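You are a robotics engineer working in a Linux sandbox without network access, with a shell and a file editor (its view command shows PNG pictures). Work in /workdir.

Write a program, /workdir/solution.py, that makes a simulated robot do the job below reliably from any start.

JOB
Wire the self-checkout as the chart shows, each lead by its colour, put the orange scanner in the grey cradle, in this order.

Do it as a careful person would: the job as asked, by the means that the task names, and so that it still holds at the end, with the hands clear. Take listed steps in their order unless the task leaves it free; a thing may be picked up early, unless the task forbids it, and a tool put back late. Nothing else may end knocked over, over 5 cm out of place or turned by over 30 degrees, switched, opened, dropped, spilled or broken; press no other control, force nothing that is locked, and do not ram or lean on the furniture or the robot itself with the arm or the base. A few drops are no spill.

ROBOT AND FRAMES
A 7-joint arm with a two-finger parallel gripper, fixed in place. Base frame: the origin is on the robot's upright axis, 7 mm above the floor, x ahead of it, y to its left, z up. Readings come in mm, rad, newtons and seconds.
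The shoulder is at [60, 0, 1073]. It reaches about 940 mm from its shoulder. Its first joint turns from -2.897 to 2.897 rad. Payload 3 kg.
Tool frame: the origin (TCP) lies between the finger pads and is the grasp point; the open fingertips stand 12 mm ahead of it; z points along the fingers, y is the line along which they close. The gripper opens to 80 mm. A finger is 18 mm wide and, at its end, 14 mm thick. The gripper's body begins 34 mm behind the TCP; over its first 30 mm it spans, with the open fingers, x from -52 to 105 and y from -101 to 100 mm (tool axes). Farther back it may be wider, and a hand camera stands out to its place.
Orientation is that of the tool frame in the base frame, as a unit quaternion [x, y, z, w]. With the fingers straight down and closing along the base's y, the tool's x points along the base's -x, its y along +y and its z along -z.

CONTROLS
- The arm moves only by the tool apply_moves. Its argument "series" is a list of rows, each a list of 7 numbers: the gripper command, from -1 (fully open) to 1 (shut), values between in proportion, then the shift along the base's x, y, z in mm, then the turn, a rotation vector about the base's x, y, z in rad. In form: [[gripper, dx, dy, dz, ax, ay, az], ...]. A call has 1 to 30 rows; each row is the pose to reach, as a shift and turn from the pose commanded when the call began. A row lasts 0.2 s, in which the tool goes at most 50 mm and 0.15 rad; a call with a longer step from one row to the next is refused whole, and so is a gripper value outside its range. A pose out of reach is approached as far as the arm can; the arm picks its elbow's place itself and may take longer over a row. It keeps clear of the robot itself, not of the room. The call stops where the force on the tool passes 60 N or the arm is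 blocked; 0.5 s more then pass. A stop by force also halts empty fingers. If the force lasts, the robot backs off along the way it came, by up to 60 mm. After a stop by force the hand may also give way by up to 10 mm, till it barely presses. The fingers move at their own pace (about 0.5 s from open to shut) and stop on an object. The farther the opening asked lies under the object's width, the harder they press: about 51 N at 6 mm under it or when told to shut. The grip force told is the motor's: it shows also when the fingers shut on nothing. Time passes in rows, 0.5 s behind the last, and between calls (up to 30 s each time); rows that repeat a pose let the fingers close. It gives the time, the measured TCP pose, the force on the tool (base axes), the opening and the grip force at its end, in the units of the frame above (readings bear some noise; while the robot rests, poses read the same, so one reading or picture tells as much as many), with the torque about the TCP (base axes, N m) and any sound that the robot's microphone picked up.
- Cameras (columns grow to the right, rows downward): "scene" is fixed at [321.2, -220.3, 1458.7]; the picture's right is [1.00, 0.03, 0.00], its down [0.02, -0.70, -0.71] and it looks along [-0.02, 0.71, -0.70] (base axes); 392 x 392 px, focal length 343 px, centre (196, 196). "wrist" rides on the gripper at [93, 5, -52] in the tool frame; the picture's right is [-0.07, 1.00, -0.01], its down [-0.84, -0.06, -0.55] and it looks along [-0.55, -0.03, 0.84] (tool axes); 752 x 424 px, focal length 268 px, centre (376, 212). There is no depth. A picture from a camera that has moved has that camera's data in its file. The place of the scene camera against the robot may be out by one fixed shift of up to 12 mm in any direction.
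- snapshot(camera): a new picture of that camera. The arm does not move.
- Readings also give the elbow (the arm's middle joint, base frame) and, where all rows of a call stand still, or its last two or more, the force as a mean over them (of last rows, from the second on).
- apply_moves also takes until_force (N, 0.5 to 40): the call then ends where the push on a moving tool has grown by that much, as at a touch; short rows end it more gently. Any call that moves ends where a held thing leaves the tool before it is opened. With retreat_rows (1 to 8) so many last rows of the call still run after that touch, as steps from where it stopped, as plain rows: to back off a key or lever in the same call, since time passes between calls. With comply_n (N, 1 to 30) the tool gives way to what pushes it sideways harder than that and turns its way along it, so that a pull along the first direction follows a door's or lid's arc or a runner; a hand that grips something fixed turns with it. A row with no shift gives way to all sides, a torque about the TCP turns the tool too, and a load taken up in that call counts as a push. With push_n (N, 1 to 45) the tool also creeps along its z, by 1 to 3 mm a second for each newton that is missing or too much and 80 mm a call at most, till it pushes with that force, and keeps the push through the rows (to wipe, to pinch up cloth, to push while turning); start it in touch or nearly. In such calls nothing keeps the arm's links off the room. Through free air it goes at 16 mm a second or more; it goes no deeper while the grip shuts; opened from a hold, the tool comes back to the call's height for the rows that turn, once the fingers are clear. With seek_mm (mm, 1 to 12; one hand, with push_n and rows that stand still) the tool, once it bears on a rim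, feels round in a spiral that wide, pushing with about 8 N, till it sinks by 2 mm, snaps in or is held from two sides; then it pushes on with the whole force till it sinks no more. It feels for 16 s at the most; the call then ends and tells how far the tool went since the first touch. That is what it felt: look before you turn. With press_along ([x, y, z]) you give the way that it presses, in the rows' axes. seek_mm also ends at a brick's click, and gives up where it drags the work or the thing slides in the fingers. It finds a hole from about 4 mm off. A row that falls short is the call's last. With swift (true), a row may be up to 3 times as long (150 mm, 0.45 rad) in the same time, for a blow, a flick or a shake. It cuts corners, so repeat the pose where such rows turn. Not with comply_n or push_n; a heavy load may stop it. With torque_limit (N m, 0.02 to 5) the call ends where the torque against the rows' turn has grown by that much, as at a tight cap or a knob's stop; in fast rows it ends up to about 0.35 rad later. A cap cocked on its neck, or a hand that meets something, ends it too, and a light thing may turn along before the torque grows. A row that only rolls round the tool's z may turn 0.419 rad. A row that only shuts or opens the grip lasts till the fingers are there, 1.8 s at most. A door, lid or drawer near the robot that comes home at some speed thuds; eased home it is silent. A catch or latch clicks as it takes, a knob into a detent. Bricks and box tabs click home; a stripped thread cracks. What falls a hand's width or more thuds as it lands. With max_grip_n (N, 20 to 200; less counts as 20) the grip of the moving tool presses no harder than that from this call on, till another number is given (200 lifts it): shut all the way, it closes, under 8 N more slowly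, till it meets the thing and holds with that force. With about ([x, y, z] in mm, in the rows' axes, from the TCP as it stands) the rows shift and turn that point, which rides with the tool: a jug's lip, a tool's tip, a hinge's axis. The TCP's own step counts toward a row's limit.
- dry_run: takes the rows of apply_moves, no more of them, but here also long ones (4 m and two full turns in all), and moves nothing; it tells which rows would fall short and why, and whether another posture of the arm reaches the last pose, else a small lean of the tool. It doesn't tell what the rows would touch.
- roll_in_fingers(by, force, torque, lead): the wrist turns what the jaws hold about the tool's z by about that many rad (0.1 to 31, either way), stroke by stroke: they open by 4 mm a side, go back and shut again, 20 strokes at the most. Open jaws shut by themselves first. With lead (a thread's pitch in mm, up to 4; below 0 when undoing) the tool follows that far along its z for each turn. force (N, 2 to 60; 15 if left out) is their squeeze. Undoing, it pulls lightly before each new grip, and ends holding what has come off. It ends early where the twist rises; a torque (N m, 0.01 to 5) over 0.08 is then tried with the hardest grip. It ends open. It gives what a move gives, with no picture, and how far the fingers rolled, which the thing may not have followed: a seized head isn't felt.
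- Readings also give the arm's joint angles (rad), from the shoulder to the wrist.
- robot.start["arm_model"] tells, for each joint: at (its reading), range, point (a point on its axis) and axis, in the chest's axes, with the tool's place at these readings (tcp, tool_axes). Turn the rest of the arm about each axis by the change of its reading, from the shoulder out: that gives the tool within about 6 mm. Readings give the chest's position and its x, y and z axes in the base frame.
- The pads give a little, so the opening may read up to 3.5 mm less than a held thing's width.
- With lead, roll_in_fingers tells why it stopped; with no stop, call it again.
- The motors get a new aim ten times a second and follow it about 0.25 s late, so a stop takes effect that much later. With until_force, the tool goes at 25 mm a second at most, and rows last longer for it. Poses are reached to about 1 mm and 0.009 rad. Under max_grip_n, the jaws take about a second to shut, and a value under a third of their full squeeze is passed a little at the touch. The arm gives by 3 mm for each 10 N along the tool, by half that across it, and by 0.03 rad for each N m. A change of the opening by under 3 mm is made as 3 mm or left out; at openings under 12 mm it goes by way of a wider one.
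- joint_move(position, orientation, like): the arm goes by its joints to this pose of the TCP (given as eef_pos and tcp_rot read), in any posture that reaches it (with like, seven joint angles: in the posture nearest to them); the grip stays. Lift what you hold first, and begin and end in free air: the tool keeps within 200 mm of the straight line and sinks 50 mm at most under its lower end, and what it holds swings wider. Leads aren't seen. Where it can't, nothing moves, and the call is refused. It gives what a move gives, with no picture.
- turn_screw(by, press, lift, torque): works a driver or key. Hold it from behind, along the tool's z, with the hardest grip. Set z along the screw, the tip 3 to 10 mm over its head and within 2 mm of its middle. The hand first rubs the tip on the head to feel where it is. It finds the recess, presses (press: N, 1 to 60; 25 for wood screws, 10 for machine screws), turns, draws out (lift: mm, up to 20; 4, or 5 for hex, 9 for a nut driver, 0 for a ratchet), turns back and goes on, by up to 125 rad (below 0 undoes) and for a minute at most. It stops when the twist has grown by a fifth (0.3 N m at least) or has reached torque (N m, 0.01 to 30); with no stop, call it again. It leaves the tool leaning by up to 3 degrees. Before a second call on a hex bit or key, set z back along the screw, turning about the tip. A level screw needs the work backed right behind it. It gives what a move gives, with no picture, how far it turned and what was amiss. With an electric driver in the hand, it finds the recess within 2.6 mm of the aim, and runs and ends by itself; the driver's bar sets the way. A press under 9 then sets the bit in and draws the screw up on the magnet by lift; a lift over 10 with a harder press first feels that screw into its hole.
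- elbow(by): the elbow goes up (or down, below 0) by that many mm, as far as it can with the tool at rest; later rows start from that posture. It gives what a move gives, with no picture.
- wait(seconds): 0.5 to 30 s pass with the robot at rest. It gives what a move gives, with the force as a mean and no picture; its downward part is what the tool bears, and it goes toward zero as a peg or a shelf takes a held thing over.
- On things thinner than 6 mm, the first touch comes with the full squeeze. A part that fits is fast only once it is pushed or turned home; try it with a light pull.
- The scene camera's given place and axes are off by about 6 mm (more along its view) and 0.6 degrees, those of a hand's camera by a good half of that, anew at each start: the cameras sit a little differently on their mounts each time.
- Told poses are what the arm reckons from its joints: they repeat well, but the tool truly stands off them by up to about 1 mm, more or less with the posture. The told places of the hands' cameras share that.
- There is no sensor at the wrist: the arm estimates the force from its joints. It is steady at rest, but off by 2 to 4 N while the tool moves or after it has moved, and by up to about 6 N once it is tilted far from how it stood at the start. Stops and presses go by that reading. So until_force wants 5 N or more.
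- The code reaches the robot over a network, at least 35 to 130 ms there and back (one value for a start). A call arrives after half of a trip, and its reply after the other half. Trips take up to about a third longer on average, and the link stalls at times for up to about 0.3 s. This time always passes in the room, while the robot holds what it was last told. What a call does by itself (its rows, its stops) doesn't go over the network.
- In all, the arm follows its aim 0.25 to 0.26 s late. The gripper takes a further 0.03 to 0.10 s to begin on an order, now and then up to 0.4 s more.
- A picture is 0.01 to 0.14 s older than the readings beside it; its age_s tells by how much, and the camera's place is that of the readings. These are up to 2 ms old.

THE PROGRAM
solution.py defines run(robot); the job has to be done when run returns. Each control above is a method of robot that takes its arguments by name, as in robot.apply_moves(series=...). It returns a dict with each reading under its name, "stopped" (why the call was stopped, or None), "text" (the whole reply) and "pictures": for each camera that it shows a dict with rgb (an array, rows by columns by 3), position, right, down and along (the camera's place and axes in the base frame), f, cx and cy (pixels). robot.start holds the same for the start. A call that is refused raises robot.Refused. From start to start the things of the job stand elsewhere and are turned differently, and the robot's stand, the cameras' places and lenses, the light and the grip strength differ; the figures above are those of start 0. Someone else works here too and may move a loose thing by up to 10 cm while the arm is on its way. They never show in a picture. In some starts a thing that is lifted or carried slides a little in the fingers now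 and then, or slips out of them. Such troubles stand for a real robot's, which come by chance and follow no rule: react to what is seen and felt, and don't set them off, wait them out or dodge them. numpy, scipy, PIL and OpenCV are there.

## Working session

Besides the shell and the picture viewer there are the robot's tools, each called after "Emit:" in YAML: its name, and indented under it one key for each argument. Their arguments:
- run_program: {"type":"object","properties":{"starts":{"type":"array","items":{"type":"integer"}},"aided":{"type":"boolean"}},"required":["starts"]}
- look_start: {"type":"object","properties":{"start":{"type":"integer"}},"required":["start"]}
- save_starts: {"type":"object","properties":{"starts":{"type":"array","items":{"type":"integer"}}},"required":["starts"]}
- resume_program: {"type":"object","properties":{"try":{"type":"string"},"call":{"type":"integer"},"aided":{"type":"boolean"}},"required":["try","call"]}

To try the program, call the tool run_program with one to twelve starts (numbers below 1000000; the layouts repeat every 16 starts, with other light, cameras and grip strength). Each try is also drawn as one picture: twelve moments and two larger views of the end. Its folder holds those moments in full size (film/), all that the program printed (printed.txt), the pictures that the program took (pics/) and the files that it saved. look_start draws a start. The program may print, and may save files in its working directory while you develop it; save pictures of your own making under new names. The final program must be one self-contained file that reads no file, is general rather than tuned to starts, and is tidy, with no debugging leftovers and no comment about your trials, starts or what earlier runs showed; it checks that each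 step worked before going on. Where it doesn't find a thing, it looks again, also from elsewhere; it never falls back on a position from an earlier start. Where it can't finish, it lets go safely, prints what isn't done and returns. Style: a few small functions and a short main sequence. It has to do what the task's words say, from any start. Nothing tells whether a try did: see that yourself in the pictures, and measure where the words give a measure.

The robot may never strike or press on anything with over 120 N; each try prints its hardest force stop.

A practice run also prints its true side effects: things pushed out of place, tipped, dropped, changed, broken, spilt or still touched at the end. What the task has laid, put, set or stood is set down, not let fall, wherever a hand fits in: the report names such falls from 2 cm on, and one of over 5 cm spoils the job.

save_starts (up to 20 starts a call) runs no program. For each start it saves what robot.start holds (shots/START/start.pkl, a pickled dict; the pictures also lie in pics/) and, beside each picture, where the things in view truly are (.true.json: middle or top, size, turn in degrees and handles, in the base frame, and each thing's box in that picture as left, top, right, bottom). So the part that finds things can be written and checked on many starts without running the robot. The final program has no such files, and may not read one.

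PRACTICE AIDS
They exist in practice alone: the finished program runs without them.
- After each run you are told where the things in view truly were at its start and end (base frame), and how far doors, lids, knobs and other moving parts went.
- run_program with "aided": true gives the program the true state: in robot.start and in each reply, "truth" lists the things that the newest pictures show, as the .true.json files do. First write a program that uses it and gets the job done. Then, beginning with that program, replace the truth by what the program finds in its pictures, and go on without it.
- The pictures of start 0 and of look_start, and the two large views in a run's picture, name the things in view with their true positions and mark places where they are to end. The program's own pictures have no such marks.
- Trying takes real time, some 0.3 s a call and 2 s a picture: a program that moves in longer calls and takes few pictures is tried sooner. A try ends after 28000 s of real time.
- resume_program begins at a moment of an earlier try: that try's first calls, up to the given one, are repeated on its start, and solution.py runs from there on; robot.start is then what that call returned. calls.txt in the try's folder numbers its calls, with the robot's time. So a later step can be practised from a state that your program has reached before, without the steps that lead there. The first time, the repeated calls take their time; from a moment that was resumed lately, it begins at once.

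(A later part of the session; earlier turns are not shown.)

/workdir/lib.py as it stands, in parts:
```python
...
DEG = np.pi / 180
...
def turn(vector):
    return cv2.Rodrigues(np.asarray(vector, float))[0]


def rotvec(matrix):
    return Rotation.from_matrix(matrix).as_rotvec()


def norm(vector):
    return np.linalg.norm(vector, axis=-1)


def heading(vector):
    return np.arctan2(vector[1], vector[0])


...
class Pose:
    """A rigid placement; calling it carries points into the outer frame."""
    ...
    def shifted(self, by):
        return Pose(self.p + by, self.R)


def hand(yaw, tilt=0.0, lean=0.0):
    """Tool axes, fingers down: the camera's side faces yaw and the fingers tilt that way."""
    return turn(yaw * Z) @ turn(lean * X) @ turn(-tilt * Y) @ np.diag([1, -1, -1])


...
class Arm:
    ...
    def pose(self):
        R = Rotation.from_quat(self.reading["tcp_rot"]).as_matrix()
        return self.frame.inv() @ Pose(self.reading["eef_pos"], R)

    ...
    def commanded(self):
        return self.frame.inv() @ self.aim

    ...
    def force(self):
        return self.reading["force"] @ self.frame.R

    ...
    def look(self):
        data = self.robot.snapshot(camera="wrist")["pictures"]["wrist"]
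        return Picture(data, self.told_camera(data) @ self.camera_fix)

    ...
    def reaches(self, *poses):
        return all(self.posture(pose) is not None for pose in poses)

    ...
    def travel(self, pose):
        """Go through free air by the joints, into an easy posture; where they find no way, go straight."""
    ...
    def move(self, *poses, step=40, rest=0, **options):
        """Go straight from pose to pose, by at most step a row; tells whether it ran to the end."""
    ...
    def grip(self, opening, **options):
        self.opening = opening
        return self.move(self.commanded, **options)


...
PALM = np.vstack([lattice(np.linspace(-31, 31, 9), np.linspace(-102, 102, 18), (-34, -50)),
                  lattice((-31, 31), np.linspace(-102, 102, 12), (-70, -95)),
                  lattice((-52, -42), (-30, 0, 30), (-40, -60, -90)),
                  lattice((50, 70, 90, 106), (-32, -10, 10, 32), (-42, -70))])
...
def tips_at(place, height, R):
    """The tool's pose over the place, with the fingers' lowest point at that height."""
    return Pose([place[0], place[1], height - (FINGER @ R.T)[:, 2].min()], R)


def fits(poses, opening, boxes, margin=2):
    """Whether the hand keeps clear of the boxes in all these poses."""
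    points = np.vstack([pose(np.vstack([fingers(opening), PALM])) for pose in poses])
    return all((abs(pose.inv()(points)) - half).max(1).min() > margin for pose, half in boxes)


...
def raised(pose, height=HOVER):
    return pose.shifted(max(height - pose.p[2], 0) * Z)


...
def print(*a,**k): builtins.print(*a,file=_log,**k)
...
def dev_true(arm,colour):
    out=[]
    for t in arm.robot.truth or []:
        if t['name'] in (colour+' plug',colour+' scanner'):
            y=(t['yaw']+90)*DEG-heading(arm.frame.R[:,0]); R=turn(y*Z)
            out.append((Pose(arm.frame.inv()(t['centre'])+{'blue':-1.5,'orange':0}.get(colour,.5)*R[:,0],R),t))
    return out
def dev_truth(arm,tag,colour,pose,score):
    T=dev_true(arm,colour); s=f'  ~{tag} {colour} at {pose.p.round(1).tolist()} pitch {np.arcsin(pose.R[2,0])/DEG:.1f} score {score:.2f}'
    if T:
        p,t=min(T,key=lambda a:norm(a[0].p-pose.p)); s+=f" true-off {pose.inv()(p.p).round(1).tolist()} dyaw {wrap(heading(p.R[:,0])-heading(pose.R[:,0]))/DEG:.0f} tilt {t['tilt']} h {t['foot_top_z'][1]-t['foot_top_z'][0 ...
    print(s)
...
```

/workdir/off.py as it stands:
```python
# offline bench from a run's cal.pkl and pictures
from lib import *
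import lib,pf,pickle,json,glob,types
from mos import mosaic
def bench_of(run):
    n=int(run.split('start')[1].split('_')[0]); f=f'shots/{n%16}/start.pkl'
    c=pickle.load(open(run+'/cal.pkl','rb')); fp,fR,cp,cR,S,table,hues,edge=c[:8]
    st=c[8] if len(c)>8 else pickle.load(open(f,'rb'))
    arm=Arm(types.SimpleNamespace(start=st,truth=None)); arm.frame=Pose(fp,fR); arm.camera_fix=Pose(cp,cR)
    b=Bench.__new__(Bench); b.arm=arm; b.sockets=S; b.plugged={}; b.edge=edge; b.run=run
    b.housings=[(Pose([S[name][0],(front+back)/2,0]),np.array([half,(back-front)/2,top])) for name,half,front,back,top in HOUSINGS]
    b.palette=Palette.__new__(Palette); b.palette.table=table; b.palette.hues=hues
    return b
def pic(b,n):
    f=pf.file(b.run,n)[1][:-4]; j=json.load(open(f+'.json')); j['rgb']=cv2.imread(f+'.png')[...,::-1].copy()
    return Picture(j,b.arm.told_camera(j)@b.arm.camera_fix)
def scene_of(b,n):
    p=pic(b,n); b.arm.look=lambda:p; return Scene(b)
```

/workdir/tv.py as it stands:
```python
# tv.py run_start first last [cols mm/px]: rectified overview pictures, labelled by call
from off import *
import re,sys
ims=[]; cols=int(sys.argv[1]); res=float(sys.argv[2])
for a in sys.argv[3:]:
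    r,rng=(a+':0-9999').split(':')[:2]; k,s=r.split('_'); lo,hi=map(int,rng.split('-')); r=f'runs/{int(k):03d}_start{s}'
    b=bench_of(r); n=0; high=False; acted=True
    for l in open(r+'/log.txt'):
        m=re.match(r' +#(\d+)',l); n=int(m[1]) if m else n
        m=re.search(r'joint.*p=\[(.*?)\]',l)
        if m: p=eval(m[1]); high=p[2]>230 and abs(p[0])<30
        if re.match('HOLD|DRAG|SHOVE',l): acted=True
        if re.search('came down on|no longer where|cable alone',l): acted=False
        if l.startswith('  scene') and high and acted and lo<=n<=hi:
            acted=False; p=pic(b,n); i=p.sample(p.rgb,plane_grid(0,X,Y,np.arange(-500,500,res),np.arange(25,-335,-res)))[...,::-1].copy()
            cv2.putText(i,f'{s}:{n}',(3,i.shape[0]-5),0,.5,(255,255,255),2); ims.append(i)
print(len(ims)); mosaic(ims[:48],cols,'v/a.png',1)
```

View /workdir/v/a.png

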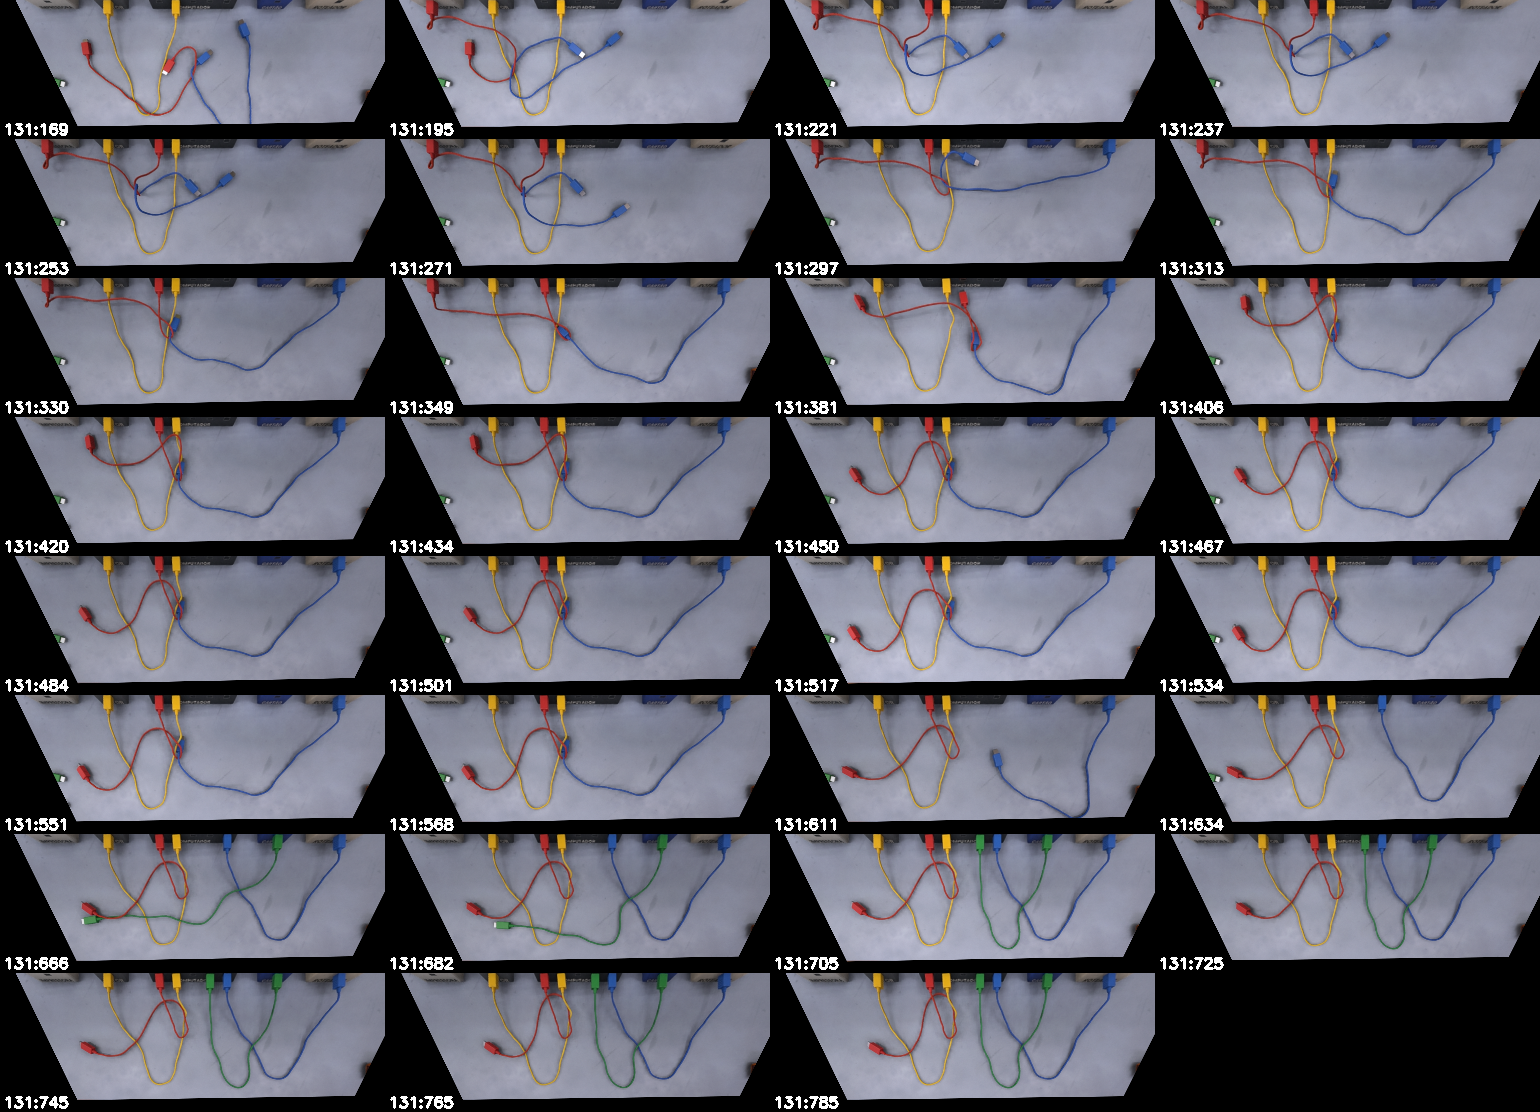

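```bash
cd /workdir && ./sm runs/045_start131 | cut -c300-2300
```

```text
llow [-89 -138] 45 reader | H 3 -8 1 30 0 A18 | ok | #147 red [105 -269] -137 printer | H 3 -8 1 30 0 B18 | SLID [3 0 0] 2 | !#161 a move ended early (stopped in row 3: force on tool change | SETDOWN [-2 -4 -5] | #171 red [-61 -147] -120 printer | H 33 -3 5 30 0 [-32] A28 | ok | #197 red [-276 -102] 90 port 1 | H 0 -3 1 30 0 A10 | ok | #223 blue [-5 -105] -43 router | #225 blue [84 -83] 40 port 5 | H 6 -3 1 29 0 A0 | WIDTH 212 | !#232 fingers did not shut squarely on blue thing | #239 blue [84 -83] 38 port 5 | #241 blue [-4 -102] -45 router | H 0 -3 1 29 0 A0 | WIDTH 214 | !#248 fingers did not shut squarely on blue thing | #255 blue [84 -83] 40 port 5 | #257 blue [-2 -101] -44 router | DRAG blue 2 slack 474 [56 -105] [21 -77] tilt 0 | #273 blue [106 -163] 36 router | H 0 -3 1 29 0 B10 | ok | #299 blue [16 -30] -28 port 5 | DRAG blue 26 slack 312 [0 -106] [85 -85] tilt 0 | #315 blue [-37 -87] 71 port 5 | H 29 -3 5 29 12 A10 | !#325 a move ended early (stopped in row 3: held thing left tool | #332 blue [-45 -97] 65 port 5 | DRAG blue 7 slack 443 [-37 -158] [77 -21] tilt 0 | CAUGHT | #351 blue [-36 -115] 128 port 5 | H 42 -3 5 29 0 [-36] B10 | <pop> | !#362 carrying was stopped in row 7: force on tool changed by as | <pop> | SETDOWN [4 8 0] | #383 red [-264 -40] 117 printer | #385 red [2 -30] 103 port 1 | H 20 -8 5 30 0 B28 | SLID [0 1 1] 6 | ok | #408 red [-261 -42] 98 printer | H 3 -8 1 30 0 B18 | WIDTH 189 | !#415 fingers did not shut squarely on red thing | #422 red [-262 -43] 99 printer | H 3 -8 1 30 0 B18 | WIDTH 194 | !#429 fingers did not shut squarely on red thing | #436 red [-263 -44] 101 printer | DRAG red 2 slack 475 [-248 -75] [0 -80] tilt 28 | #452 red [-274 -126] 121 printer | H 3 -8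 1 30 0 B18 | WIDTH 204 | !#459 fingers did not shut squarely on red thing | #469 red [-274 -126] 121 printer | H 3 -8 1 30 0 B18 | WIDTH 202 | !#476 fingers did not shut squarely on red thing | #486 red [-275 -126] 122 printer | H 3 -8 1 30 0 B18 | WIDTH 202 | !#493 fingers 
```

```bash
cd /workdir && ./seg 45_131 457 460 100; cat > resume.txt <<'E'
dict(run='045_start131',steps=[],code='''
low=arm.pose
arm.look()
arm.grip(arm.width+4)
arm.move(low.shifted(7*Z),step=4)
arm.grip(0,max_grip_n=20)
for d in range(6):
    arm.move(arm.commanded.shifted(-3*Z),step=2)
    if arm.force[2]>35: break
arm.move(arm.pose)
arm.look()
arm.grip(0,max_grip_n=200)
arm.grip(8)
arm.grip(0)
arm.move(arm.pose.shifted(35*Z))
arm.look()
dev_truth(arm,'x','red',arm.pose,0)
''',**{'in':''})
E
```

```text
#457 p=[-267.9 -134.4 14.7] F=[-0.2 0.0 0.7] w=30.1/0.1 {uf7} 9
#458 p=[-267.9 -134.3 14.7] F=[-0.6 0.1 0.8] w=20.4/18.2 {'max_grip_n': 20} 1
WIDTH 204.0
#459 p=[-267.9 -134.3 14.8] F=[-0.4 0.0 1.0] w=30.4/0.0 {'max_grip_n': 200} 1
Trying again: the fingers did not shut squarely on the red thing
#460 p=[-267.9 -134.3 14.8] F=[-0.3 -0.0 1.0] w=30.4/0.1 1
```

Emit:
resume_program:
  try: "045_start131"
  call: 459
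  aided: true

```text
start 131: the program ran to its end; ended at 871 s after 19 calls; force stops 0; side effects: sc red lead b is still touched; picture: runs/046_start131/film.png
truly, at the start (base frame, mm): red lead middle [575.0, 148.0, 747.0]; red plug middle [463.0, 203.0, 748.0], turned 82.0 degrees; red plug middle [471.0, 279.0, 748.0], turned 32.0 degrees; yellow lead middle [399.0, 634.0, 744.0]; yellow plug middle [370.0, 497.0, 748.0], turned 140.0 degrees; yellow plug middle [464.0, 496.0, 748.0], turned -173.0 degrees; green lead middle [226.0, 479.0, 744.0]; green plug middle [322.0, 368.0, 748.0], turned -114.0 degrees; green plug middle [357.0, 405.0, 748.0], turned -114.0 degrees; blue lead middle [665.0, 154.0, 746.0]; blue plug middle [584.0, 265.0, 749.0], turned -31.0 degrees; blue plug middle [640.0, 304.0, 749.0], turned 48.0 degrees; orange scanner middle [511.0, 361.0, 755.0], turned 128.0 degrees; grey cradle top [534.0, 649.0, 788.0], turned -51.0 degrees
truly, at the end (base frame, mm): red lead middle [466.0, 381.0, 849.0]; red plug middle [544.0, 504.0, 771.0], turned -51.0 degrees; red plug middle [496.0, 356.0, 986.0], turned -51.0 degrees; yellow lead middle [415.0, 438.0, 755.0]; yellow plug middle [569.0, 472.0, 771.0], turned -50.0 degrees; yellow plug middle [470.0, 598.0, 771.0], turned -51.0 degrees; green lead middle [128.0, 702.0, 744.0]; green plug middle [185.0, 556.0, 748.0], turned -130.0 degrees; green plug middle [241.0, 609.0, 748.0], turned -155.0 degrees; blue lead middle [584.0, 210.0, 754.0]; blue plug middle [509.0, 412.0, 755.0], turned -39.0 degrees; blue plug middle [811.0, 174.0, 772.0], turned -52.0 degrees; orange scanner middle [736.0, -78.0, 755.0], turned 39.0 degrees; grey cradle top [534.0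, 649.0, 788.0], turned -51.0 degrees
RESULT 0 False
```

```bash
cd /workdir && ./rl 130
```

```text
   #1 snap wrist 
   #2 p=[-268.0 -134.5 14.8] F=[-0.3 -0.0 1.1] r=[-0.0 -0.0 -0.0] w=34.3/0.0 {} 1
   #3 p=[-267.8 -134.3 21.8] F=[0.1 -0.2 1.0] r=[-0.0 -0.0 -0.0] w=34.3/0.1 {} 2
   #4 p=[-267.7 -134.2 21.9] F=[-0.2 -0.2 1.4] r=[-0.0 -0.0 -0.0] w=17.9/18.0 {'max_grip_n': 20} 1
   #5 p=[-267.6 -134.0 21.6] F=[0.9 -1.7 6.5] r=[-0.0 -0.0 -0.0] w=17.9/17.7 {} 2
   #6 p=[-267.3 -133.4 19.8] F=[0.9 -1.0 7.5] r=[0.1 0.0 -0.2] w=17.5/14.8 {} 2
   #7 p=[-267.4 -133.2 19.8] F=[1.9 -2.6 14.1] r=[0.2 0.1 -0.2] w=17.3/19.0 {} 2
   #8 p=[-267.4 -133.0 19.7] F=[3.1 -4.5 19.8] r=[0.2 0.2 -0.1] w=17.3/18.0 {} 2
   #9 p=[-267.5 -132.9 19.8] F=[4.4 -6.7 25.4] r=[0.2 0.3 -0.1] w=17.3/18.6 {} 2
   #10 p=[-268.1 -132.5 16.7] F=[2.7 -4.1 24.4] r=[0.6 0.4 -0.2] w=17.3/18.9 {} 2
   #11 p=[-268.2 -132.3 16.7] F=[-0.8 0.5 0.6] r=[0.7 0.3 -0.2] w=17.3/18.2 {} 1
   #12 snap wrist 
   #13 p=[-268.2 -132.3 16.7] F=[-0.8 0.6 0.6] r=[0.0 0.0 0.0] w=16.8/57.2 {'max_grip_n': 200} 1
   #14 p=[-268.2 -132.3 16.7] F=[-0.8 0.6 0.4] r=[0.0 0.0 0.0] w=16.8/57.2 {} 1
   #15 p=[-268.2 -132.3 16.7] F=[-0.8 0.8 0.5] r=[0.0 0.0 0.0] w=16.8/57.5 {} 1
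   #16 p=[-268.1 -132.4 51.6] F=[0.5 -0.3 0.6] r=[0.1 -0.1 -0.0] w=16.8/57.7 {} 1
   #17 snap wrist 
  ~x red at [-268.1 -132.4 51.6] pitch -18.8 score 0.00 true-off [-2.9 -0.5 12.7] dyaw 180 tilt 90 h 12
   #18 joint p=[6.3 -146.5 257.4] F=[0.5 -0.2 0.8] r=[-32.7 -9.9 -32.8] w=16.8/57.7 {} 0
   #19 snap wrist 
RESULT 0 False 870.9
```

```bash
cd /workdir && ./sm runs/045_start137 | sed 's/fingers did not shut squarely on//g' | cut -c800-2300; python3 tv.py 4 2.6 45_137:270-530 45_134:180-420
```

```text
1] 98 port 4 | H 25 -3 5 30 0 A10 | WIDTH 120 | ROLL -1 [-285 -200 65] | !#349  green thing | #356 green [-247 -167] 108 port 4 | H 22 -3 5 30 0 A10 | WIDTH 123 | !#363  green thing | #370 green [-243 -165] 108 port 4 | DRAG green 8 slack 434 [-189 -200] [104 60] tilt 0 | !#378 fingers did not shut on cable alone | <reach> | #388 green [-243 -164] 108 port 4 | DRAG green 31 slack 282 [-42 -199] [69 40] tilt 0 | #410 green [-213 -165] 135 port 4 | DRAG green 8 slack 434 [-146 -178] [69 40] tilt 0 | #426 green [-177 -178] 113 port 4 | H 30 1 5 30 0 A10 | WIDTH 130 | !#433  green thing | #440 green [-176 -176] 112 port 4 | H 24 -3 5 30 0 A10 | WIDTH 130 | !#447  green thing | #454 green [-173 -176] 104 port 4 | DRAG green 18 slack 370 [-59 -222] [164 44] tilt 0 | #474 green [-19 -166] 139 port 4 | H 0 -3 1 30 0 B10 | WIDTH 206 | !#481  green thing | #488 green [-20 -167] 138 port 4 | H 0 -3 1 30 0 B10 | WIDTH 206 | !#495  green thing | #502 green [-21 -167] 136 port 4 | DRAG green 2 slack 474 [7 -188] [48 -13] tilt 0 | #518 green [20 -191] 145 port 4 | H 0 -3 1 30 0 B10 | SLID [2 0 3] 6 | ok | H 0 -10 12 60 0 A10 | SETDOWN [0 0 0] | CRADLE [4. 0.] 0.58 | RESULT 8 True 1112
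20
```

View /workdir/v/a.png

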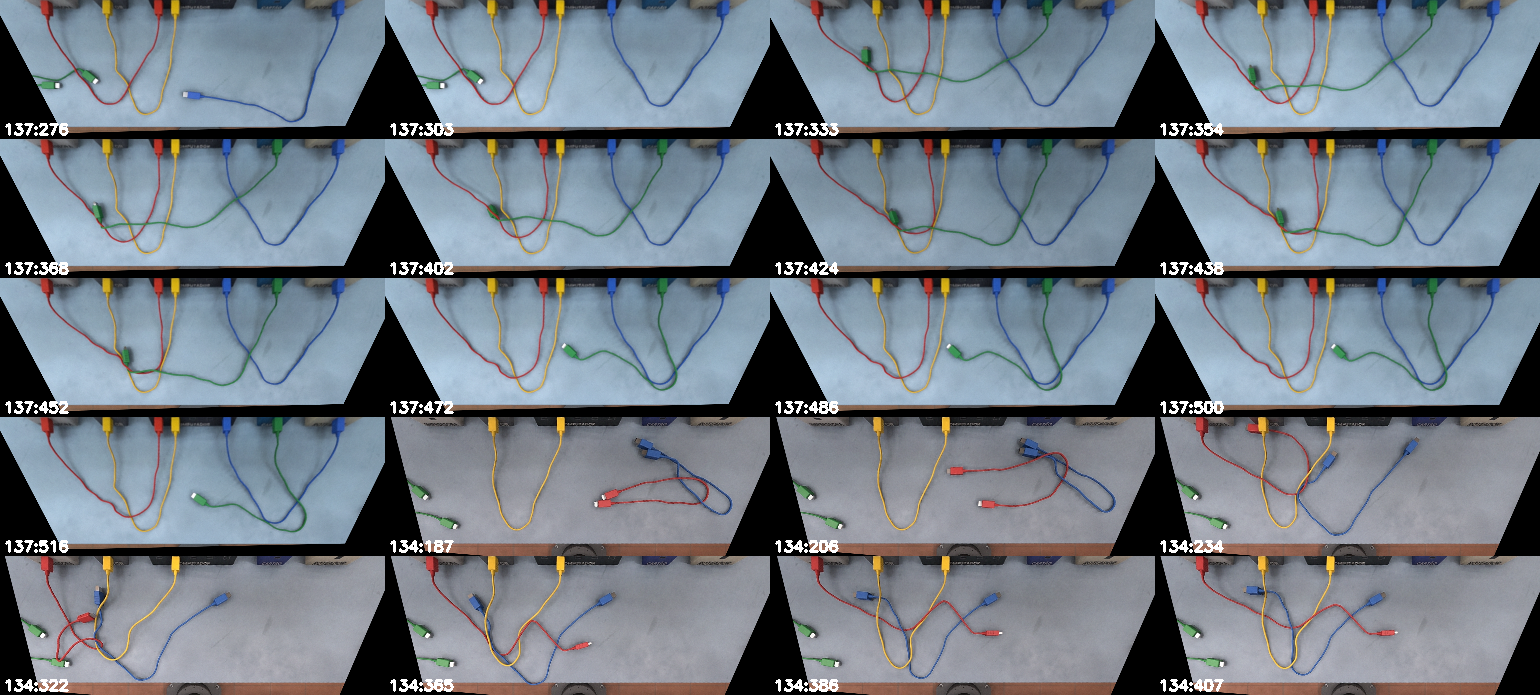

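```bash
cd /workdir && ./sm runs/045_start134 | sed 's/fingers did not shut squarely on//g; s/there is no room for hand at/NOROOM/g' | cut -c560-3000; python3 tv.py 4 2.6 45_134:420-700
```

```text
8 | #208 red [64 -201] 175 printer | H 3 -8 1 30 0 B18 | ok | #242 red [-225 -10] -31 port 1 | !#244 NOROOM red lead | #259 red [-226 -11] -33 port 1 | !#261 NOROOM red lead | #274 red [-225 -10] -28 port 1 | !#276 NOROOM red lead | #289 red [-224 -8] -2 port 1 | !#291 NOROOM red lead | #306 red [-224 -10] -33 port 1 | DRAG red 19 slack 362 [-110 -67] [-260 -150] tilt 28 | #324 red [-273 -136] 22 port 1 | H 13 -8 1 30 0 [-37] A10 | PUSH [-3 -9 -4] 0 | SLID [-5 0 0] -6 | PUSH [4 -14 -5] 0 | !#357 red plug did not snap into port 1 | SETDOWN [0 0 -4] | #367 red [10 -208] 16 port 1 | H 0 -3 1 30 0 A10 | WIDTH 117 | ROLL -1 [134 -199 64] | !#381  red thing | #388 red [75 -175] 0 port 1 | H 0 -3 1 30 0 A10 | WIDTH 117 | ROLL -1 [149 -199 65] | !#402  red thing | #409 red [101 -175] 3 port 1 | H 0 -3 1 30 0 A10 | WIDTH 117 | ROLL -1 [134 -229 64] | !#423  red thing | #430 red [99 -210] -1 port 1 | H 0 -3 1 30 0 A10 | WIDTH 117 | ROLL -1 [161 -198 64] | !#444  red thing | #451 blue [-222 -46] 179 port 5 | DRAG blue 8 slack 433 [-152 -62] [-85 -147] tilt 15 | #468 blue [73 -87] 36 router | H 3 -8 1 29 0 B28 | PUSH [0 -4 1] 0 | <reach> | <reach> | <reach> | ROCK [-2 -21 5] 0 | REFUSED joint_move it found no way there; nothing moved {'positi | ok | <reach> | #531 blue [-157 -171] -161 port 5 | H 25 -3 5 29 0 B10 | SLID [0 0 2] 8 | PUSH [0 -9 1] 0 | ROCK [0 -15 4] 0 | !#571 a move ended early (stopped in row 5: force on tool change | SETDOWN [0 0 22] | #580 blue [87 -11] -108 port 5 | !#582 NOROOM blue lead | #589 blue [87 -12] -112 port 5 | !#591 NOROOM blue lead | #598 blue [87 -12] -112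 port 5 | !#600 NOROOM blue lead | #607 blue [87 -11] -109 port 5 | !#609 NOROOM blue lead | #616 blue [87 -12] -110 port 5 | !#618 NOROOM blue lead | #625 blue [88 -11] -107 port 5 | !#627 NOROOM blue lead | #634 blue [87 -11] -109 port 5 | !#636 NOROOM blue lead | #643 blue [87 -11] -109 port 5 | !#645 NOROOM blue lead | #652 blue [86 -11] -110 port 5 | !#654 NOROOM blue lead | #661 green [-340 -250] -12 terminal | H 0 -3 1 30 0 A10 | PUSH [0 -3 1] 0 | ROCK [1 -19 -1] 1 | #704 green [-250 -119] 164 port 4 | H 0 -3 1 30 0 B10 | ok | #732 red [111 -204] -58 port 1 | H 25 -3 5 30 0 A10 | WIDTH 216 | !#739  red thing | #752 red [111 -203] -57 port 1 | DRAG red 31 slack 281 [-57 -105] [-57 -57] tilt 28 | #768 red [108 -160] -16 port 1 | H 20 -3 1 24 12 A10 | WIDTH 117 | ROLL -1 [160 -212 65] | !#783  red thing | #790 red [150 -2
5
```

View /workdir/v/a.png

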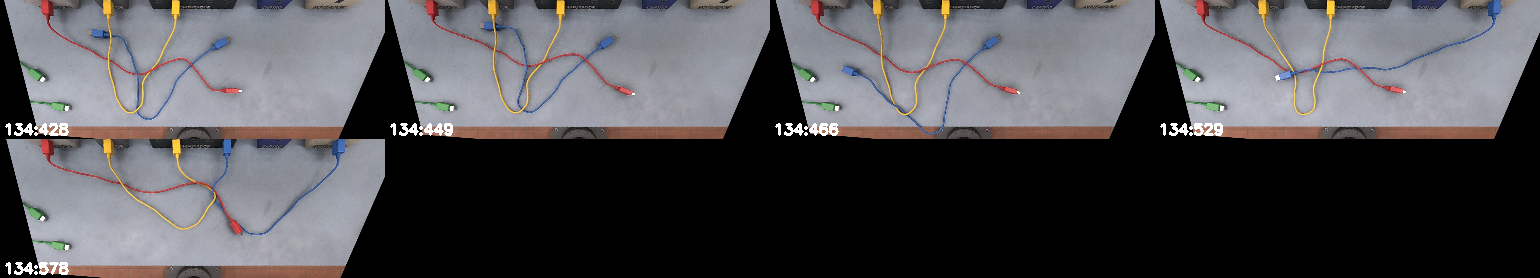

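```bash
cd /workdir && ./seg 45_134 541 576 105; ./seg 45_134 490 504 120
```

```text
#541 p=[79.7 -59.5 71.7] F=[1.4 0.3 0.5] w=16.5/26.6 {uf35} 22
~expected blue at [79.7 -56.5 60.6] pitch -0.1 score 0.82 true-off [0.1 -1.5 1.2] dyaw -1 tilt 82 h 22
~held blue at [79.4 -56.1 62.5] pitch -8.0 score 0.99 true-off [-0.2 -1.7 -0.8] dyaw -1 tilt 82 h 22
SLID [0.44 0.25 1.78] 7.501280503177483
#543 p=[80.1 -41.5 54.0] F=[0.9 -0.7 -2.7] w=16.5/27.5 2
#544 p=[80.5 -37.6 39.3] F=[0.1 -0.8 -2.3] w=16.5/26.7 {uf8} 4
#545 p=[79.6 -30.0 39.0] F=[1.4 -0.8 -2.4] w=16.5/26.2 {uf9} 12 stopped in row 9:  
#546 p=[79.7 -29.8 39.2] F=[-1.9 -13.4 -3.3] w=16.5/26.6 3
#547 p=[79.7 -29.8 39.3] F=[-1.0 -20.2 -1.2] w=16.5/26.4 1
#548 p=[79.7 -29.8 39.4] F=[0.2 0.1 -5.6] w=16.5/26.9 1
#549 p=[79.8 -29.6 39.5] F=[-1.0 -15.7 -3.8] w=16.5/26.9 4
#550 p=[79.7 -29.5 39.6] F=[-1.0 -21.0 -4.1] w=16.5/26.9 2
#551 p=[79.7 -29.5 39.7] F=[-1.0 -25.0 -3.0] w=16.5/26.7 1
#552 p=[79.9 -29.5 39.7] F=[-0.8 -1.7 -5.0] w=16.5/26.7 1
PUSH [-0.1  -8.74  0.84] 0
#553 p=[79.9 -29.3 39.9] F=[1.0 1.6 -2.2] w=22.4/0.1 1
#554 p=[80.3 -70.9 34.7] F=[1.1 -1.0 -1.6] w=22.4/0.0 5
#555 p=[79.8 -71.5 34.5] F=[1.3 -1.1 -1.4] w=10.3/0.1 1
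#556 p=[80.0 -60.4 34.4] F=[-0.0 0.7 -0.4] w=10.3/0.1 {uf12} 10 stopped in row 7:  
#557 p=[79.6 -58.1 34.7] F=[-0.7 -10.7 -1.0] w=10.6/1.2 4
#558 p=[79.6 -57.0 35.2] F=[-2.1 -23.8 -0.6] w=11.0/1.4 4
#559 p=[79.2 -56.5 34.4] F=[-0.6 -38.2 -1.5] w=10.6/0.5 4
#560 p=[79.4 -56.4 34.4] F=[-1.6 -45.7 -1.4] w=10.8/0.7 2
#561 p=[79.1 -56.2 34.4] F=[-1.6 -47.5 -1.2] w=10.8/1.2 1
#562 p=[79.4 -44.8 38.0] F=[0.6 -20.9 0.4] w=10.1/0.2 1
#563 p=[79.4 -44.4 37.5] F=[-1.2 -38.9 6.5] w=9.9/0.0 4
#564 p=[79.4 -44.3 37.5] F=[-0.5 -45.8 9.5] w=9.9/0.0 2
#565 p=[79.4 -44.3 37.5] F=[-1.4 -51.0 15.2] w=9.9/0.0 2
#566 p=[79.6 -44.7 38.4] F=[0.3 -3.0 2.0] w=10.1/0.1 1
ROCK [ -0.25 -15.4    4.4 ] 0
#567 p=[79.8 -47.1 39.0] F=[0.2 1.0 0.8] w=10.3/0.1 1
#568 p=[79.9 -47.1 39.0] F=[0.2 1.3 0.9] w=22.4/0.1 1
#569 p=[80.6 -23.2 41.4] F=[2.8 0.2 0.9] w=22.4/0.1 {uf10} 5
#570 p=[80.6 -23.3 41.5] F=[4.5 -2.6 1.7] w=16.3/26.5 1
#571 p=[80.0 -24.4 41.6] F=[2.0 3.0 1.1] w=16.3/26.3 {uf40} 12 stopped in row 5:  
Trying again: a move ended early (stopped in row 5:  
#572 p=[80.0 -24.7 41.2] F=[0.7 2.0 2.4] w=16.3/26.9 {uf10} 24 stopped in row 2:  
#573 p=[80.1 -24.7 42.4] F=[1.0 2.0 2.6] w=16.3/26.8 {uf9} 1 stopped in row 1:  
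SETDOWN [ 0.1   0.   22.26]
#574 p=[80.3 -25.1 41.0] F=[0.9 2.4 0.2] w=32.1/0.0 1
#575 p=[80.6 -26.2 169.8] F=[0.4 3.5 -0.2] w=32.1/0.1 {uf10} 7
#490 p=[345.3 -28.0 39.5] F=[-2.7 -21.4 0.3] w=16.5/27.1 2
#491 p=[345.4 -28.0 39.5] F=[-2.7 -23.5 -0.6] w=16.5/27.0 1
#492 p=[345.3 -27.9 39.6] F=[-1.6 -26.6 -0.3] w=16.5/27.0 1
#493 p=[345.3 -27.8 39.6] F=[2.1 -1.7 -1.3] w=16.5/27.0 1
PUSH [ 0.13 -3.79  0.89] 0
#494 p=[345.2 -27.8 39.7] F=[1.2 -0.8 -1.2] w=22.4/0.0 1
#495 p=[344.5 -56.6 37.3] F=[0.9 -1.0 -0.5] w=22.4/0.0 6 out of reach approached as far as the arm can: row 4 (row 4: jo
#496 p=[343.8 -55.8 36.9] F=[1.0 -0.8 -0.4] w=10.3/0.0 1
#497 p=[343.7 -55.6 36.0] F=[0.7 -0.1 -0.7] w=10.3/0.0 {uf12} 6 out of reach approached as far as the arm can: row 1 (ro
#498 p=[343.1 -51.4 38.0] F=[0.7 -0.9 -0.3] w=10.3/0.0 4
#499 p=[343.5 -49.3 37.0] F=[0.8 -8.7 0.1] w=10.3/0.1 4
#500 p=[343.5 -49.3 37.1] F=[0.9 -8.5 0.1] w=10.3/0.1 4 out of reach approached as far as the arm can: row 1 (row 1: joi
#501 p=[343.5 -49.3 37.0] F=[1.0 -8.6 0.2] w=10.3/0.1 1
ROCK [ -1.69 -21.42   5.  ] 0
#502 p=[343.3 -49.4 37.6] F=[1.3 -2.7 0.3] w=10.6/0.1 1
#503 p=[342.4 -48.5 37.0] F=[0.4 0.4 0.8] w=21.6/0.0 1
#504 p=[344.7 -24.3 38.9] F=[2.0 0.7 0.4] w=21.6/0.2 {uf10} 5
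```

```bash
cd /workdir && ./seg 45_134 373 383 105; grep -h "~check" runs/04[5]*/log.txt runs/036*/log.txt | sed -E 's/.*\[ *([-0-9.]+) +([-0-9.]+) +([-0-9.]+) *\] .* score ([0-9.]+).*/\2 \4/' | python3 -c "
import sys,numpy as np
a=np.loadtxt(sys.stdin); print(len(a),np.percentile(a,[0,2,10,50,90,100],axis=0).T)"
```

```text
#373 p=[7.9 -208.7 14.3] F=[1.9 -0.3 0.0] w=11.7/16.5 {'max_grip_n': 20} 1
WIDTH 117.0
#374 p=[7.9 -208.7 14.3] F=[1.8 -0.2 -0.1] w=15.6/0.0 {'max_grip_n': 200} 1
#375 p=[7.4 -208.6 21.6] F=[1.2 0.4 -0.1] w=15.6/0.1 2
#376 p=[7.5 -208.8 21.4] F=[1.7 0.3 0.2] w=11.2/27.0 1
#377 p=[134.9 -199.7 61.7] F=[-0.6 -0.1 -1.0] w=11.2/26.8 {uf10} 18
#378 p=[134.5 -199.4 64.5] F=[0.7 -0.4 -0.3] w=11.2/26.7 {uf10} 7
ROLL -1 [ 134.5  -199.36   64.5 ]
#379 p=[134.5 -199.5 64.3] F=[1.4 -0.5 -0.1] w=50.2/0.0 1
#380 p=[134.6 -199.7 129.8] F=[1.1 1.2 0.5] w=50.2/0.2 {uf10} 12
#381 p=[134.6 -199.4 129.9] F=[1.3 1.1 0.0] w=30.1/0.1 {'max_grip_n': 200} 1
Trying again: the fingers did not shut squarely on the red thing
#382 p=[134.6 -199.4 129.9] F=[1.0 1.1 0.1] w=30.1/0.0 1
#383 p=[134.5 -199.6 169.7] F=[0.2 -0.5 -1.0] w=30.1/0.0 {uf10} 3Traceback (most recent call last):
  File "<string>", line 3, in <module>
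    a=np.loadtxt(sys.stdin); print(len(a),np.percentile(a,[0,2,10,50,90,100],axis=0).T)
    arr = _read(fname, dtype=dtype, comment=comment, delimiter=delimiter,
                converters=converters, skiplines=skiprows, usecols=usecols,
                unpack=unpack, ndmin=ndmin, encoding=encoding,
                max_rows=max_rows, quote=quotechar)
    arr = _load_from_filelike(
        data, delimiter=delimiter, comment=comment, quote=quote,
    ...<3 lines>...
        encoding=encoding, filelike=filelike,
        byte_converters=byte_converters)
ValueError: the number of columns changed from 2 to 23 at row 26; use `usecols` to select a subset and avoid this error
```

```bash
cd /workdir && cat > resume.txt <<'E'
dict(run='045_start134',steps=[],code='''
low=Pose([*arm.pose.p[:2],21.5],arm.pose.R)
for lean in (130,-130):
    up=raised(low,150)
    arm.move(up,up@Pose(R=turn(lean/2*DEG*X)),up@Pose(R=turn(lean*DEG*X)),step=20)
    print('lean',rotvec(up.R.T@arm.pose.R)/DEG)
    arm.move(up@Pose(R=turn(lean/2*DEG*X)),up,low.shifted(15*Z),step=20)
    arm.move(low,step=3,until_force=7)
    arm.grip(30)
    arm.look()
    dev_truth(arm,'x','red',arm.pose,0)
    arm.grip(0,max_grip_n=20)
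arm.grip(30)
''',**{'in':''})
E
```

```text
(no output)
```

Emit:
resume_program:
  try: "045_start134"
  call: 377
  aided: true

```text
start 134: the program ran to its end; ended at 781 s after 16 calls; force stops 0; side effects: none; picture: runs/047_start134/film.png
truly, at the start (base frame, mm): red lead middle [456.0, -209.0, 750.0]; red plug middle [443.0, -57.0, 752.0], turned -5.0 degrees; red plug middle [498.0, -62.0, 752.0], turned -6.0 degrees; yellow lead middle [466.0, 295.0, 749.0]; yellow plug middle [505.0, 133.0, 752.0], turned -132.0 degrees; yellow plug middle [553.0, 194.0, 752.0], turned -176.0 degrees; green lead middle [415.0, 137.0, 750.0]; green plug middle [403.0, -30.0, 752.0], turned 164.0 degrees; green plug middle [400.0, 13.0, 752.0], turned 172.0 degrees; blue lead middle [474.0, -290.0, 751.0]; blue plug middle [545.0, -179.0, 755.0], turned -17.0 degrees; blue plug middle [571.0, -162.0, 753.0], turned -26.0 degrees; orange scanner middle [585.0, -30.0, 759.0], turned -163.0 degrees; grey cradle top [691.0, 207.0, 792.0], turned -91.0 degrees
truly, at the end (base frame, mm): red lead middle [488.0, 148.0, 756.0]; red plug middle [611.0, 352.0, 776.0], turned -89.0 degrees; red plug middle [424.0, -96.0, 755.0], turned 173.0 degrees; yellow lead middle [468.0, 156.0, 758.0]; yellow plug middle [607.0, 49.0, 776.0], turned -93.0 degrees; yellow plug middle [610.0, 207.0, 776.0], turned -90.0 degrees; green lead middle [439.0, 522.0, 749.0]; green plug middle [377.0, 352.0, 752.0], turned 168.0 degrees; green plug middle [459.0, 409.0, 752.0], turned 143.0 degrees; blue lead middle [448.0, 109.0, 751.0]; blue plug middle [562.0, 250.0, 754.0], turned -6.0 degrees; blue plug middle [532.0, -63.0, 753.0], turned -150.0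 degrees; grey cradle top [691.0, 207.0, 792.0], turned -91.0 degrees
RESULT 0 False
```

```bash
cd /workdir && ./rl 160 | grep -v snap | sed -E 's/ r=\[[^]]*\]//'
```

```text
   #1 p=[135.2 -196.1 150.3] F=[-0.6 1.0 -0.2] w=11.2/27.0 {} 23 out of reach approached as far as the arm can: row 14 (row 14: joint 4 7 at i
lean [61.39  0.09  0.2 ]
   #2 p=[134.9 -196.2 149.8] F=[0.3 1.1 0.4] w=11.2/27.3 {} 16 out of reach approached as far as the arm can: row 1 (row 1: joint 4 7 at its en
   #3 p=[135.3 -198.4 59.6] F=[-1.0 0.2 -0.6] w=11.2/26.9 {'until_force': 7} 30
   #4 p=[135.6 -199.6 21.1] F=[-0.4 -1.0 0.0] w=11.2/26.9 {'until_force': 7} 13
   #5 p=[135.5 -199.5 21.2] F=[-0.5 -1.0 0.3] w=30.1/0.1 {} 1
  ~x red at [135.5 -199.5 21.2] pitch 0.0 score 0.00 true-off [-23.5 -10.9 12.3] dyaw -7 tilt 90 h 18
   #7 p=[135.6 -199.5 21.2] F=[-0.4 -0.9 0.1] w=3.7/16.6 {'max_grip_n': 20} 1
   #8 p=[135.3 -196.1 156.4] F=[-0.2 -0.0 1.6] w=3.5/17.5 {} 25 the forearm leant on something up to 52 N hardest press of base trunk or arm
lean [-94.97   0.25  -0.07]
   #9 p=[134.2 -199.7 35.3] F=[-1.0 0.3 -0.5] w=3.5/16.4 {} 20 the forearm leant on something up to 8 N hardest press of base trunk or arm so f
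   #10 p=[134.9 -199.4 21.5] F=[-0.2 1.3 -0.5] w=3.5/16.9 {'until_force': 7} 6 hardest press of base trunk or arm so far: 50 N stops so far: 
   #11 p=[134.8 -199.4 21.6] F=[-0.1 1.4 -0.1] w=29.7/0.1 {} 1 hardest press of base trunk or arm so far: 50 N stops so far: 1
  ~x red at [134.8 -199.4 21.6] pitch 0.2 score 0.00 true-off [-27.8 -0.7 12.7] dyaw -7 tilt 90 h 18
   #13 p=[134.8 -199.4 21.6] F=[-0.1 1.6 -0.2] w=3.7/16.5 {'max_grip_n': 20} 1 hardest press of base trunk or arm so far: 50 N stops so far: 
   #14 p=[134.8 -199.4 21.6] F=[-0.2 1.4 -0.4] w=29.7/0.1 {} 1 hardest press of base trunk or arm so far: 50 N stops so far: 1
   #15 joint p=[-2.4 -144.6 253.8] F=[-0.4 -0.1 1.5] w=29.7/0.0 {} 0 hardest press of base trunk or arm so far: 50 N stops so far: 1
RESULT 0 False 781.1
```

```bash
cd /workdir && cat > resume.txt <<'E'
dict(run='045_start134',steps=[],code='''
globals().update(arm=arm,b=b)
def tip(side):
    up=raised(arm.pose,62)
    for swing in (0,-30,30,-60,60,-90,90):
        R=hand(heading(up.R[:,0])+swing*DEG,lean=side*50*DEG)
        l=Pose([*up.p[:2],8-(PALM@R.T)[:,2].min()],R)
        if fits([l],50,b.housings) and arm.reaches(l): break
    print('TIP',side,swing,heading(up.R[:,0])/DEG)
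    arm.move(up,l,step=10,until_force=10)
    arm.grip(21); arm.look(); dev_truth(arm,'x','red',arm.pose,0)
    arm.grip(50); arm.look(); dev_truth(arm,'x','red',arm.pose,0)
    arm.move(arm.pose.shifted(-40*R[:,2]),raised(up,130),step=10,until_force=10)
    arm.look(); dev_truth(arm,'x','red',arm.pose,0)
def again():
    p,t=min(dev_true(arm,'red'),key=lambda a:norm(a[0].p-arm.pose.p))
    y=heading(p.R[:,0]); y=y if abs(y)<1.6 else y+np.pi
    g=tips_at(p.p,9,hand(y)); arm.grip(30); arm.travel(raised(g)); arm.move(g,step=10); arm.grip(0)
for side in (1,1,-1,-1):
    tip(side); again()
arm.grip(30)
''',**{'in':''})
E
```

```text
(no output)
```

Emit:
resume_program:
  try: "045_start134"
  call: 376
  aided: true

```text
start 134: the program ran to its end; ended at 816 s after 47 calls; force stops 0; side effects: none; picture: runs/048_start134/film.png
truly, at the start (base frame, mm): red lead middle [456.0, -209.0, 750.0]; red plug middle [443.0, -57.0, 752.0], turned -5.0 degrees; red plug middle [498.0, -62.0, 752.0], turned -6.0 degrees; yellow lead middle [466.0, 295.0, 749.0]; yellow plug middle [505.0, 133.0, 752.0], turned -132.0 degrees; yellow plug middle [553.0, 194.0, 752.0], turned -176.0 degrees; green lead middle [415.0, 137.0, 750.0]; green plug middle [403.0, -30.0, 752.0], turned 164.0 degrees; green plug middle [400.0, 13.0, 752.0], turned 172.0 degrees; blue lead middle [474.0, -290.0, 751.0]; blue plug middle [545.0, -179.0, 755.0], turned -17.0 degrees; blue plug middle [571.0, -162.0, 753.0], turned -26.0 degrees; orange scanner middle [585.0, -30.0, 759.0], turned -163.0 degrees; grey cradle top [691.0, 207.0, 792.0], turned -91.0 degrees
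truly, at the end (base frame, mm): red lead middle [477.0, 206.0, 760.0]; red plug middle [612.0, 352.0, 776.0], turned -90.0 degrees; red plug middle [459.0, 13.0, 755.0], turned -146.0 degrees; yellow lead middle [471.0, 163.0, 760.0]; yellow plug middle [607.0, 49.0, 775.0], turned -93.0 degrees; yellow plug middle [610.0, 208.0, 776.0], turned -91.0 degrees; green lead middle [439.0, 522.0, 749.0]; green plug middle [377.0, 352.0, 752.0], turned 168.0 degrees; green plug middle [459.0, 409.0, 752.0], turned 143.0 degrees; blue lead middle [416.0, 119.0, 750.0]; blue plug middle [528.0, 267.0, 754.0], turned -51.0 degrees; blue plug middle [532.0, -63.0, 753.0], turned -151.0 degrees; grey cradle top [691.0, 207.0, 792.0], turned -91.0 degrees
RESULT 0 False
```

```bash
cd /workdir && ./rl 160 | grep -E "TIP|~|snap|leant|reach" | sed -E 's/ r=\[[^]]*\]//; s/at \[.*score 0.00//; s/snap wrist//' | tr '\n' ' ' | tr -s ' '
```

```text
TIP 1 -60 14.38103848978833 #3 ~x red true-off [-0.1 -0.1 15.3] dyaw 14 tilt 101 h 30 #5 ~x red true-off [-10.1 35.3 43.2] dyaw 44 tilt 90 h 18 #7 ~x red true-off [4.0 -13.1 120.9] dyaw -16 tilt 90 h 18 TIP 1 -30 -1.371557528802778 #14 ~x red true-off [-2.3 2.8 16.1] dyaw 3 tilt 101 h 31 #16 ~x red true-off [-15.5 29.4 51.3] dyaw 50 tilt 90 h 18 #18 ~x red true-off [-2.8 -25.8 120.9] dyaw 20 tilt 90 h 18 TIP -1 0 18.71198106016204 #25 ~x red true-off [-2.3 -48.0 29.3] dyaw 5 tilt 90 h 18 #27 ~x red true-off [-2.1 -47.6 29.3] dyaw 5 tilt 90 h 18 #29 ~x red true-off [-2.4 -8.4 121.3] dyaw 5 tilt 90 h 18 TIP -1 0 23.415556306367428 #36 ~x red true-off [-4.4 -40.8 38.0] dyaw 175 tilt 90 h 18 #38 ~x red true-off [-4.4 -40.9 38.0] dyaw 175 tilt 90 h 18 #40 ~x red true-off [-3.5 2.6 121.2] dyaw -2 tilt 90 h 18 #47 
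```

```bash
cd /workdir && cat > resume.txt <<'E'
dict(run='045_start134',steps=[],code='''
globals().update(arm=arm,b=b)
def T():
    arm.look(); dev_truth(arm,'x','red',arm.pose,0)
globals().update(T=T)
arm.grip(30)
for side in (1,-1):
    arm.move(raised(arm.pose,45)); T()
    p,t=min(dev_true(arm,'red'),key=lambda a:norm(a[0].p-arm.pose.p))
    y=heading(p.R[:,0]); y=y if abs(y)<1.6 else y+np.pi
    g=tips_at(p.p,18,hand(y)); arm.grip(0); arm.move(g.shifted(8*Z)); arm.move(g.shifted(-4*Z),step=2,until_force=5)
    print('TIP',side)
    g=arm.pose
    arm.move(g.shifted(side*8*g.R[:,1]),g.shifted(side*16*g.R[:,1]-2*Z),g.shifted(side*22*g.R[:,1]-7*Z),step=2); T()
    arm.move(g.shifted(side*22*g.R[:,1]+20*Z),step=5); T()
arm.grip(30)
''',**{'in':''})
E
```

```text
(no output)
```

Emit:
resume_program:
  try: "045_start134"
  call: 376
  aided: true

```text
start 134: the program ran to its end; ended at 762 s after 22 calls; force stops 0; side effects: none; picture: runs/049_start134/film.png
truly, at the start (base frame, mm): red lead middle [456.0, -209.0, 750.0]; red plug middle [443.0, -57.0, 752.0], turned -5.0 degrees; red plug middle [498.0, -62.0, 752.0], turned -6.0 degrees; yellow lead middle [466.0, 295.0, 749.0]; yellow plug middle [505.0, 133.0, 752.0], turned -132.0 degrees; yellow plug middle [553.0, 194.0, 752.0], turned -176.0 degrees; green lead middle [415.0, 137.0, 750.0]; green plug middle [403.0, -30.0, 752.0], turned 164.0 degrees; green plug middle [400.0, 13.0, 752.0], turned 172.0 degrees; blue lead middle [474.0, -290.0, 751.0]; blue plug middle [545.0, -179.0, 755.0], turned -17.0 degrees; blue plug middle [571.0, -162.0, 753.0], turned -26.0 degrees; orange scanner middle [585.0, -30.0, 759.0], turned -163.0 degrees; grey cradle top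 [691.0, 207.0, 792.0], turned -91.0 degrees
truly, at the end (base frame, mm): red lead middle [461.0, 202.0, 757.0]; red plug middle [612.0, 352.0, 776.0], turned -90.0 degrees; red plug middle [419.0, 0.0, 755.0], turned 117.0 degrees; yellow lead middle [475.0, 169.0, 763.0]; yellow plug middle [607.0, 49.0, 776.0], turned -93.0 degrees; yellow plug middle [610.0, 208.0, 776.0], turned -91.0 degrees; green lead middle [439.0, 522.0, 749.0]; green plug middle [377.0, 352.0, 752.0], turned 168.0 degrees; green plug middle [459.0, 409.0, 752.0], turned 143.0 degrees; blue lead middle [415.0, 122.0, 750.0]; blue plug middle [528.0, 267.0, 754.0], turned -56.0 degrees; blue plug middle [532.0, -63.0, 753.0], turned -151.0 degrees; grey cradle top [691.0, 207.0, 792.0], turned -91.0 degrees
RESULT 0 False
```

```bash
cd /workdir && ./rl 160 | grep -v snap | sed -E 's/ r=\[[^]]*\]//; s/at \[.*score 0.00//; s/\{.*//' | tr '\n' ' ' | tr -s ' '
```

```text
 #1 p=[7.6 -208.8 21.5] F=[1.5 0.2 -0.1] w=30.1/0.0 #2 p=[7.4 -208.8 44.2] F=[-1.2 0.4 -0.5] w=30.1/0.1 ~x red true-off [3.0 0.9 35.4] dyaw -121 tilt 90 h 18 #4 p=[7.6 -208.4 44.3] F=[-1.4 1.0 -0.5] w=0.0/19.8 #5 p=[10.8 -208.8 37.2] F=[1.0 0.2 -0.9] w=0.0/19.6 #6 p=[11.2 -209.1 30.1] F=[1.5 -0.6 -0.6] w=0.0/20.3 TIP 1 #7 p=[28.2 -213.2 29.9] F=[-10.5 1.6 23.7] w=0.0/19.7 ~x red true-off [0.3 -8.3 21.2] dyaw -51 tilt 90 h 18 #9 p=[32.8 -215.5 49.6] F=[1.6 -0.5 -0.5] w=0.0/19.6 ~x red true-off [-0.9 -11.4 40.8] dyaw 165 tilt 90 h 18 #11 p=[32.8 -215.5 49.5] F=[1.8 -0.2 -0.5] w=0.0/19.8 ~x red true-off [-0.8 -11.5 40.7] dyaw 165 tilt 90 h 18 #13 p=[32.8 -215.5 49.6] F=[1.7 -0.5 -0.7] w=0.0/20.0 #14 p=[22.0 -212.3 37.6] F=[0.9 -2.2 -0.7] w=0.0/20.4 #15 p=[22.0 -212.5 30.2] F=[0.4 -1.6 -0.2] w=0.0/20.1 TIP -1 #16 p=[7.1 -202.5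 30.0] F=[11.3 -8.8 26.9] w=0.0/19.4 ~x red true-off [-0.4 7.2 21.2] dyaw 135 tilt 90 h 18 #18 p=[3.6 -201.2 49.6] F=[-0.6 -1.3 -0.5] w=0.0/20.1 ~x red true-off [0.4 8.2 40.8] dyaw -121 tilt 90 h 18 #20 p=[3.5 -201.0 49.5] F=[-0.7 -1.0 -0.2] w=29.9/0.0 #21 joint p=[-2.7 -144.4 254.4] F=[0.5 -0.3 1.3] w=29.9/0.1 RESULT 0 False 762.0 
```

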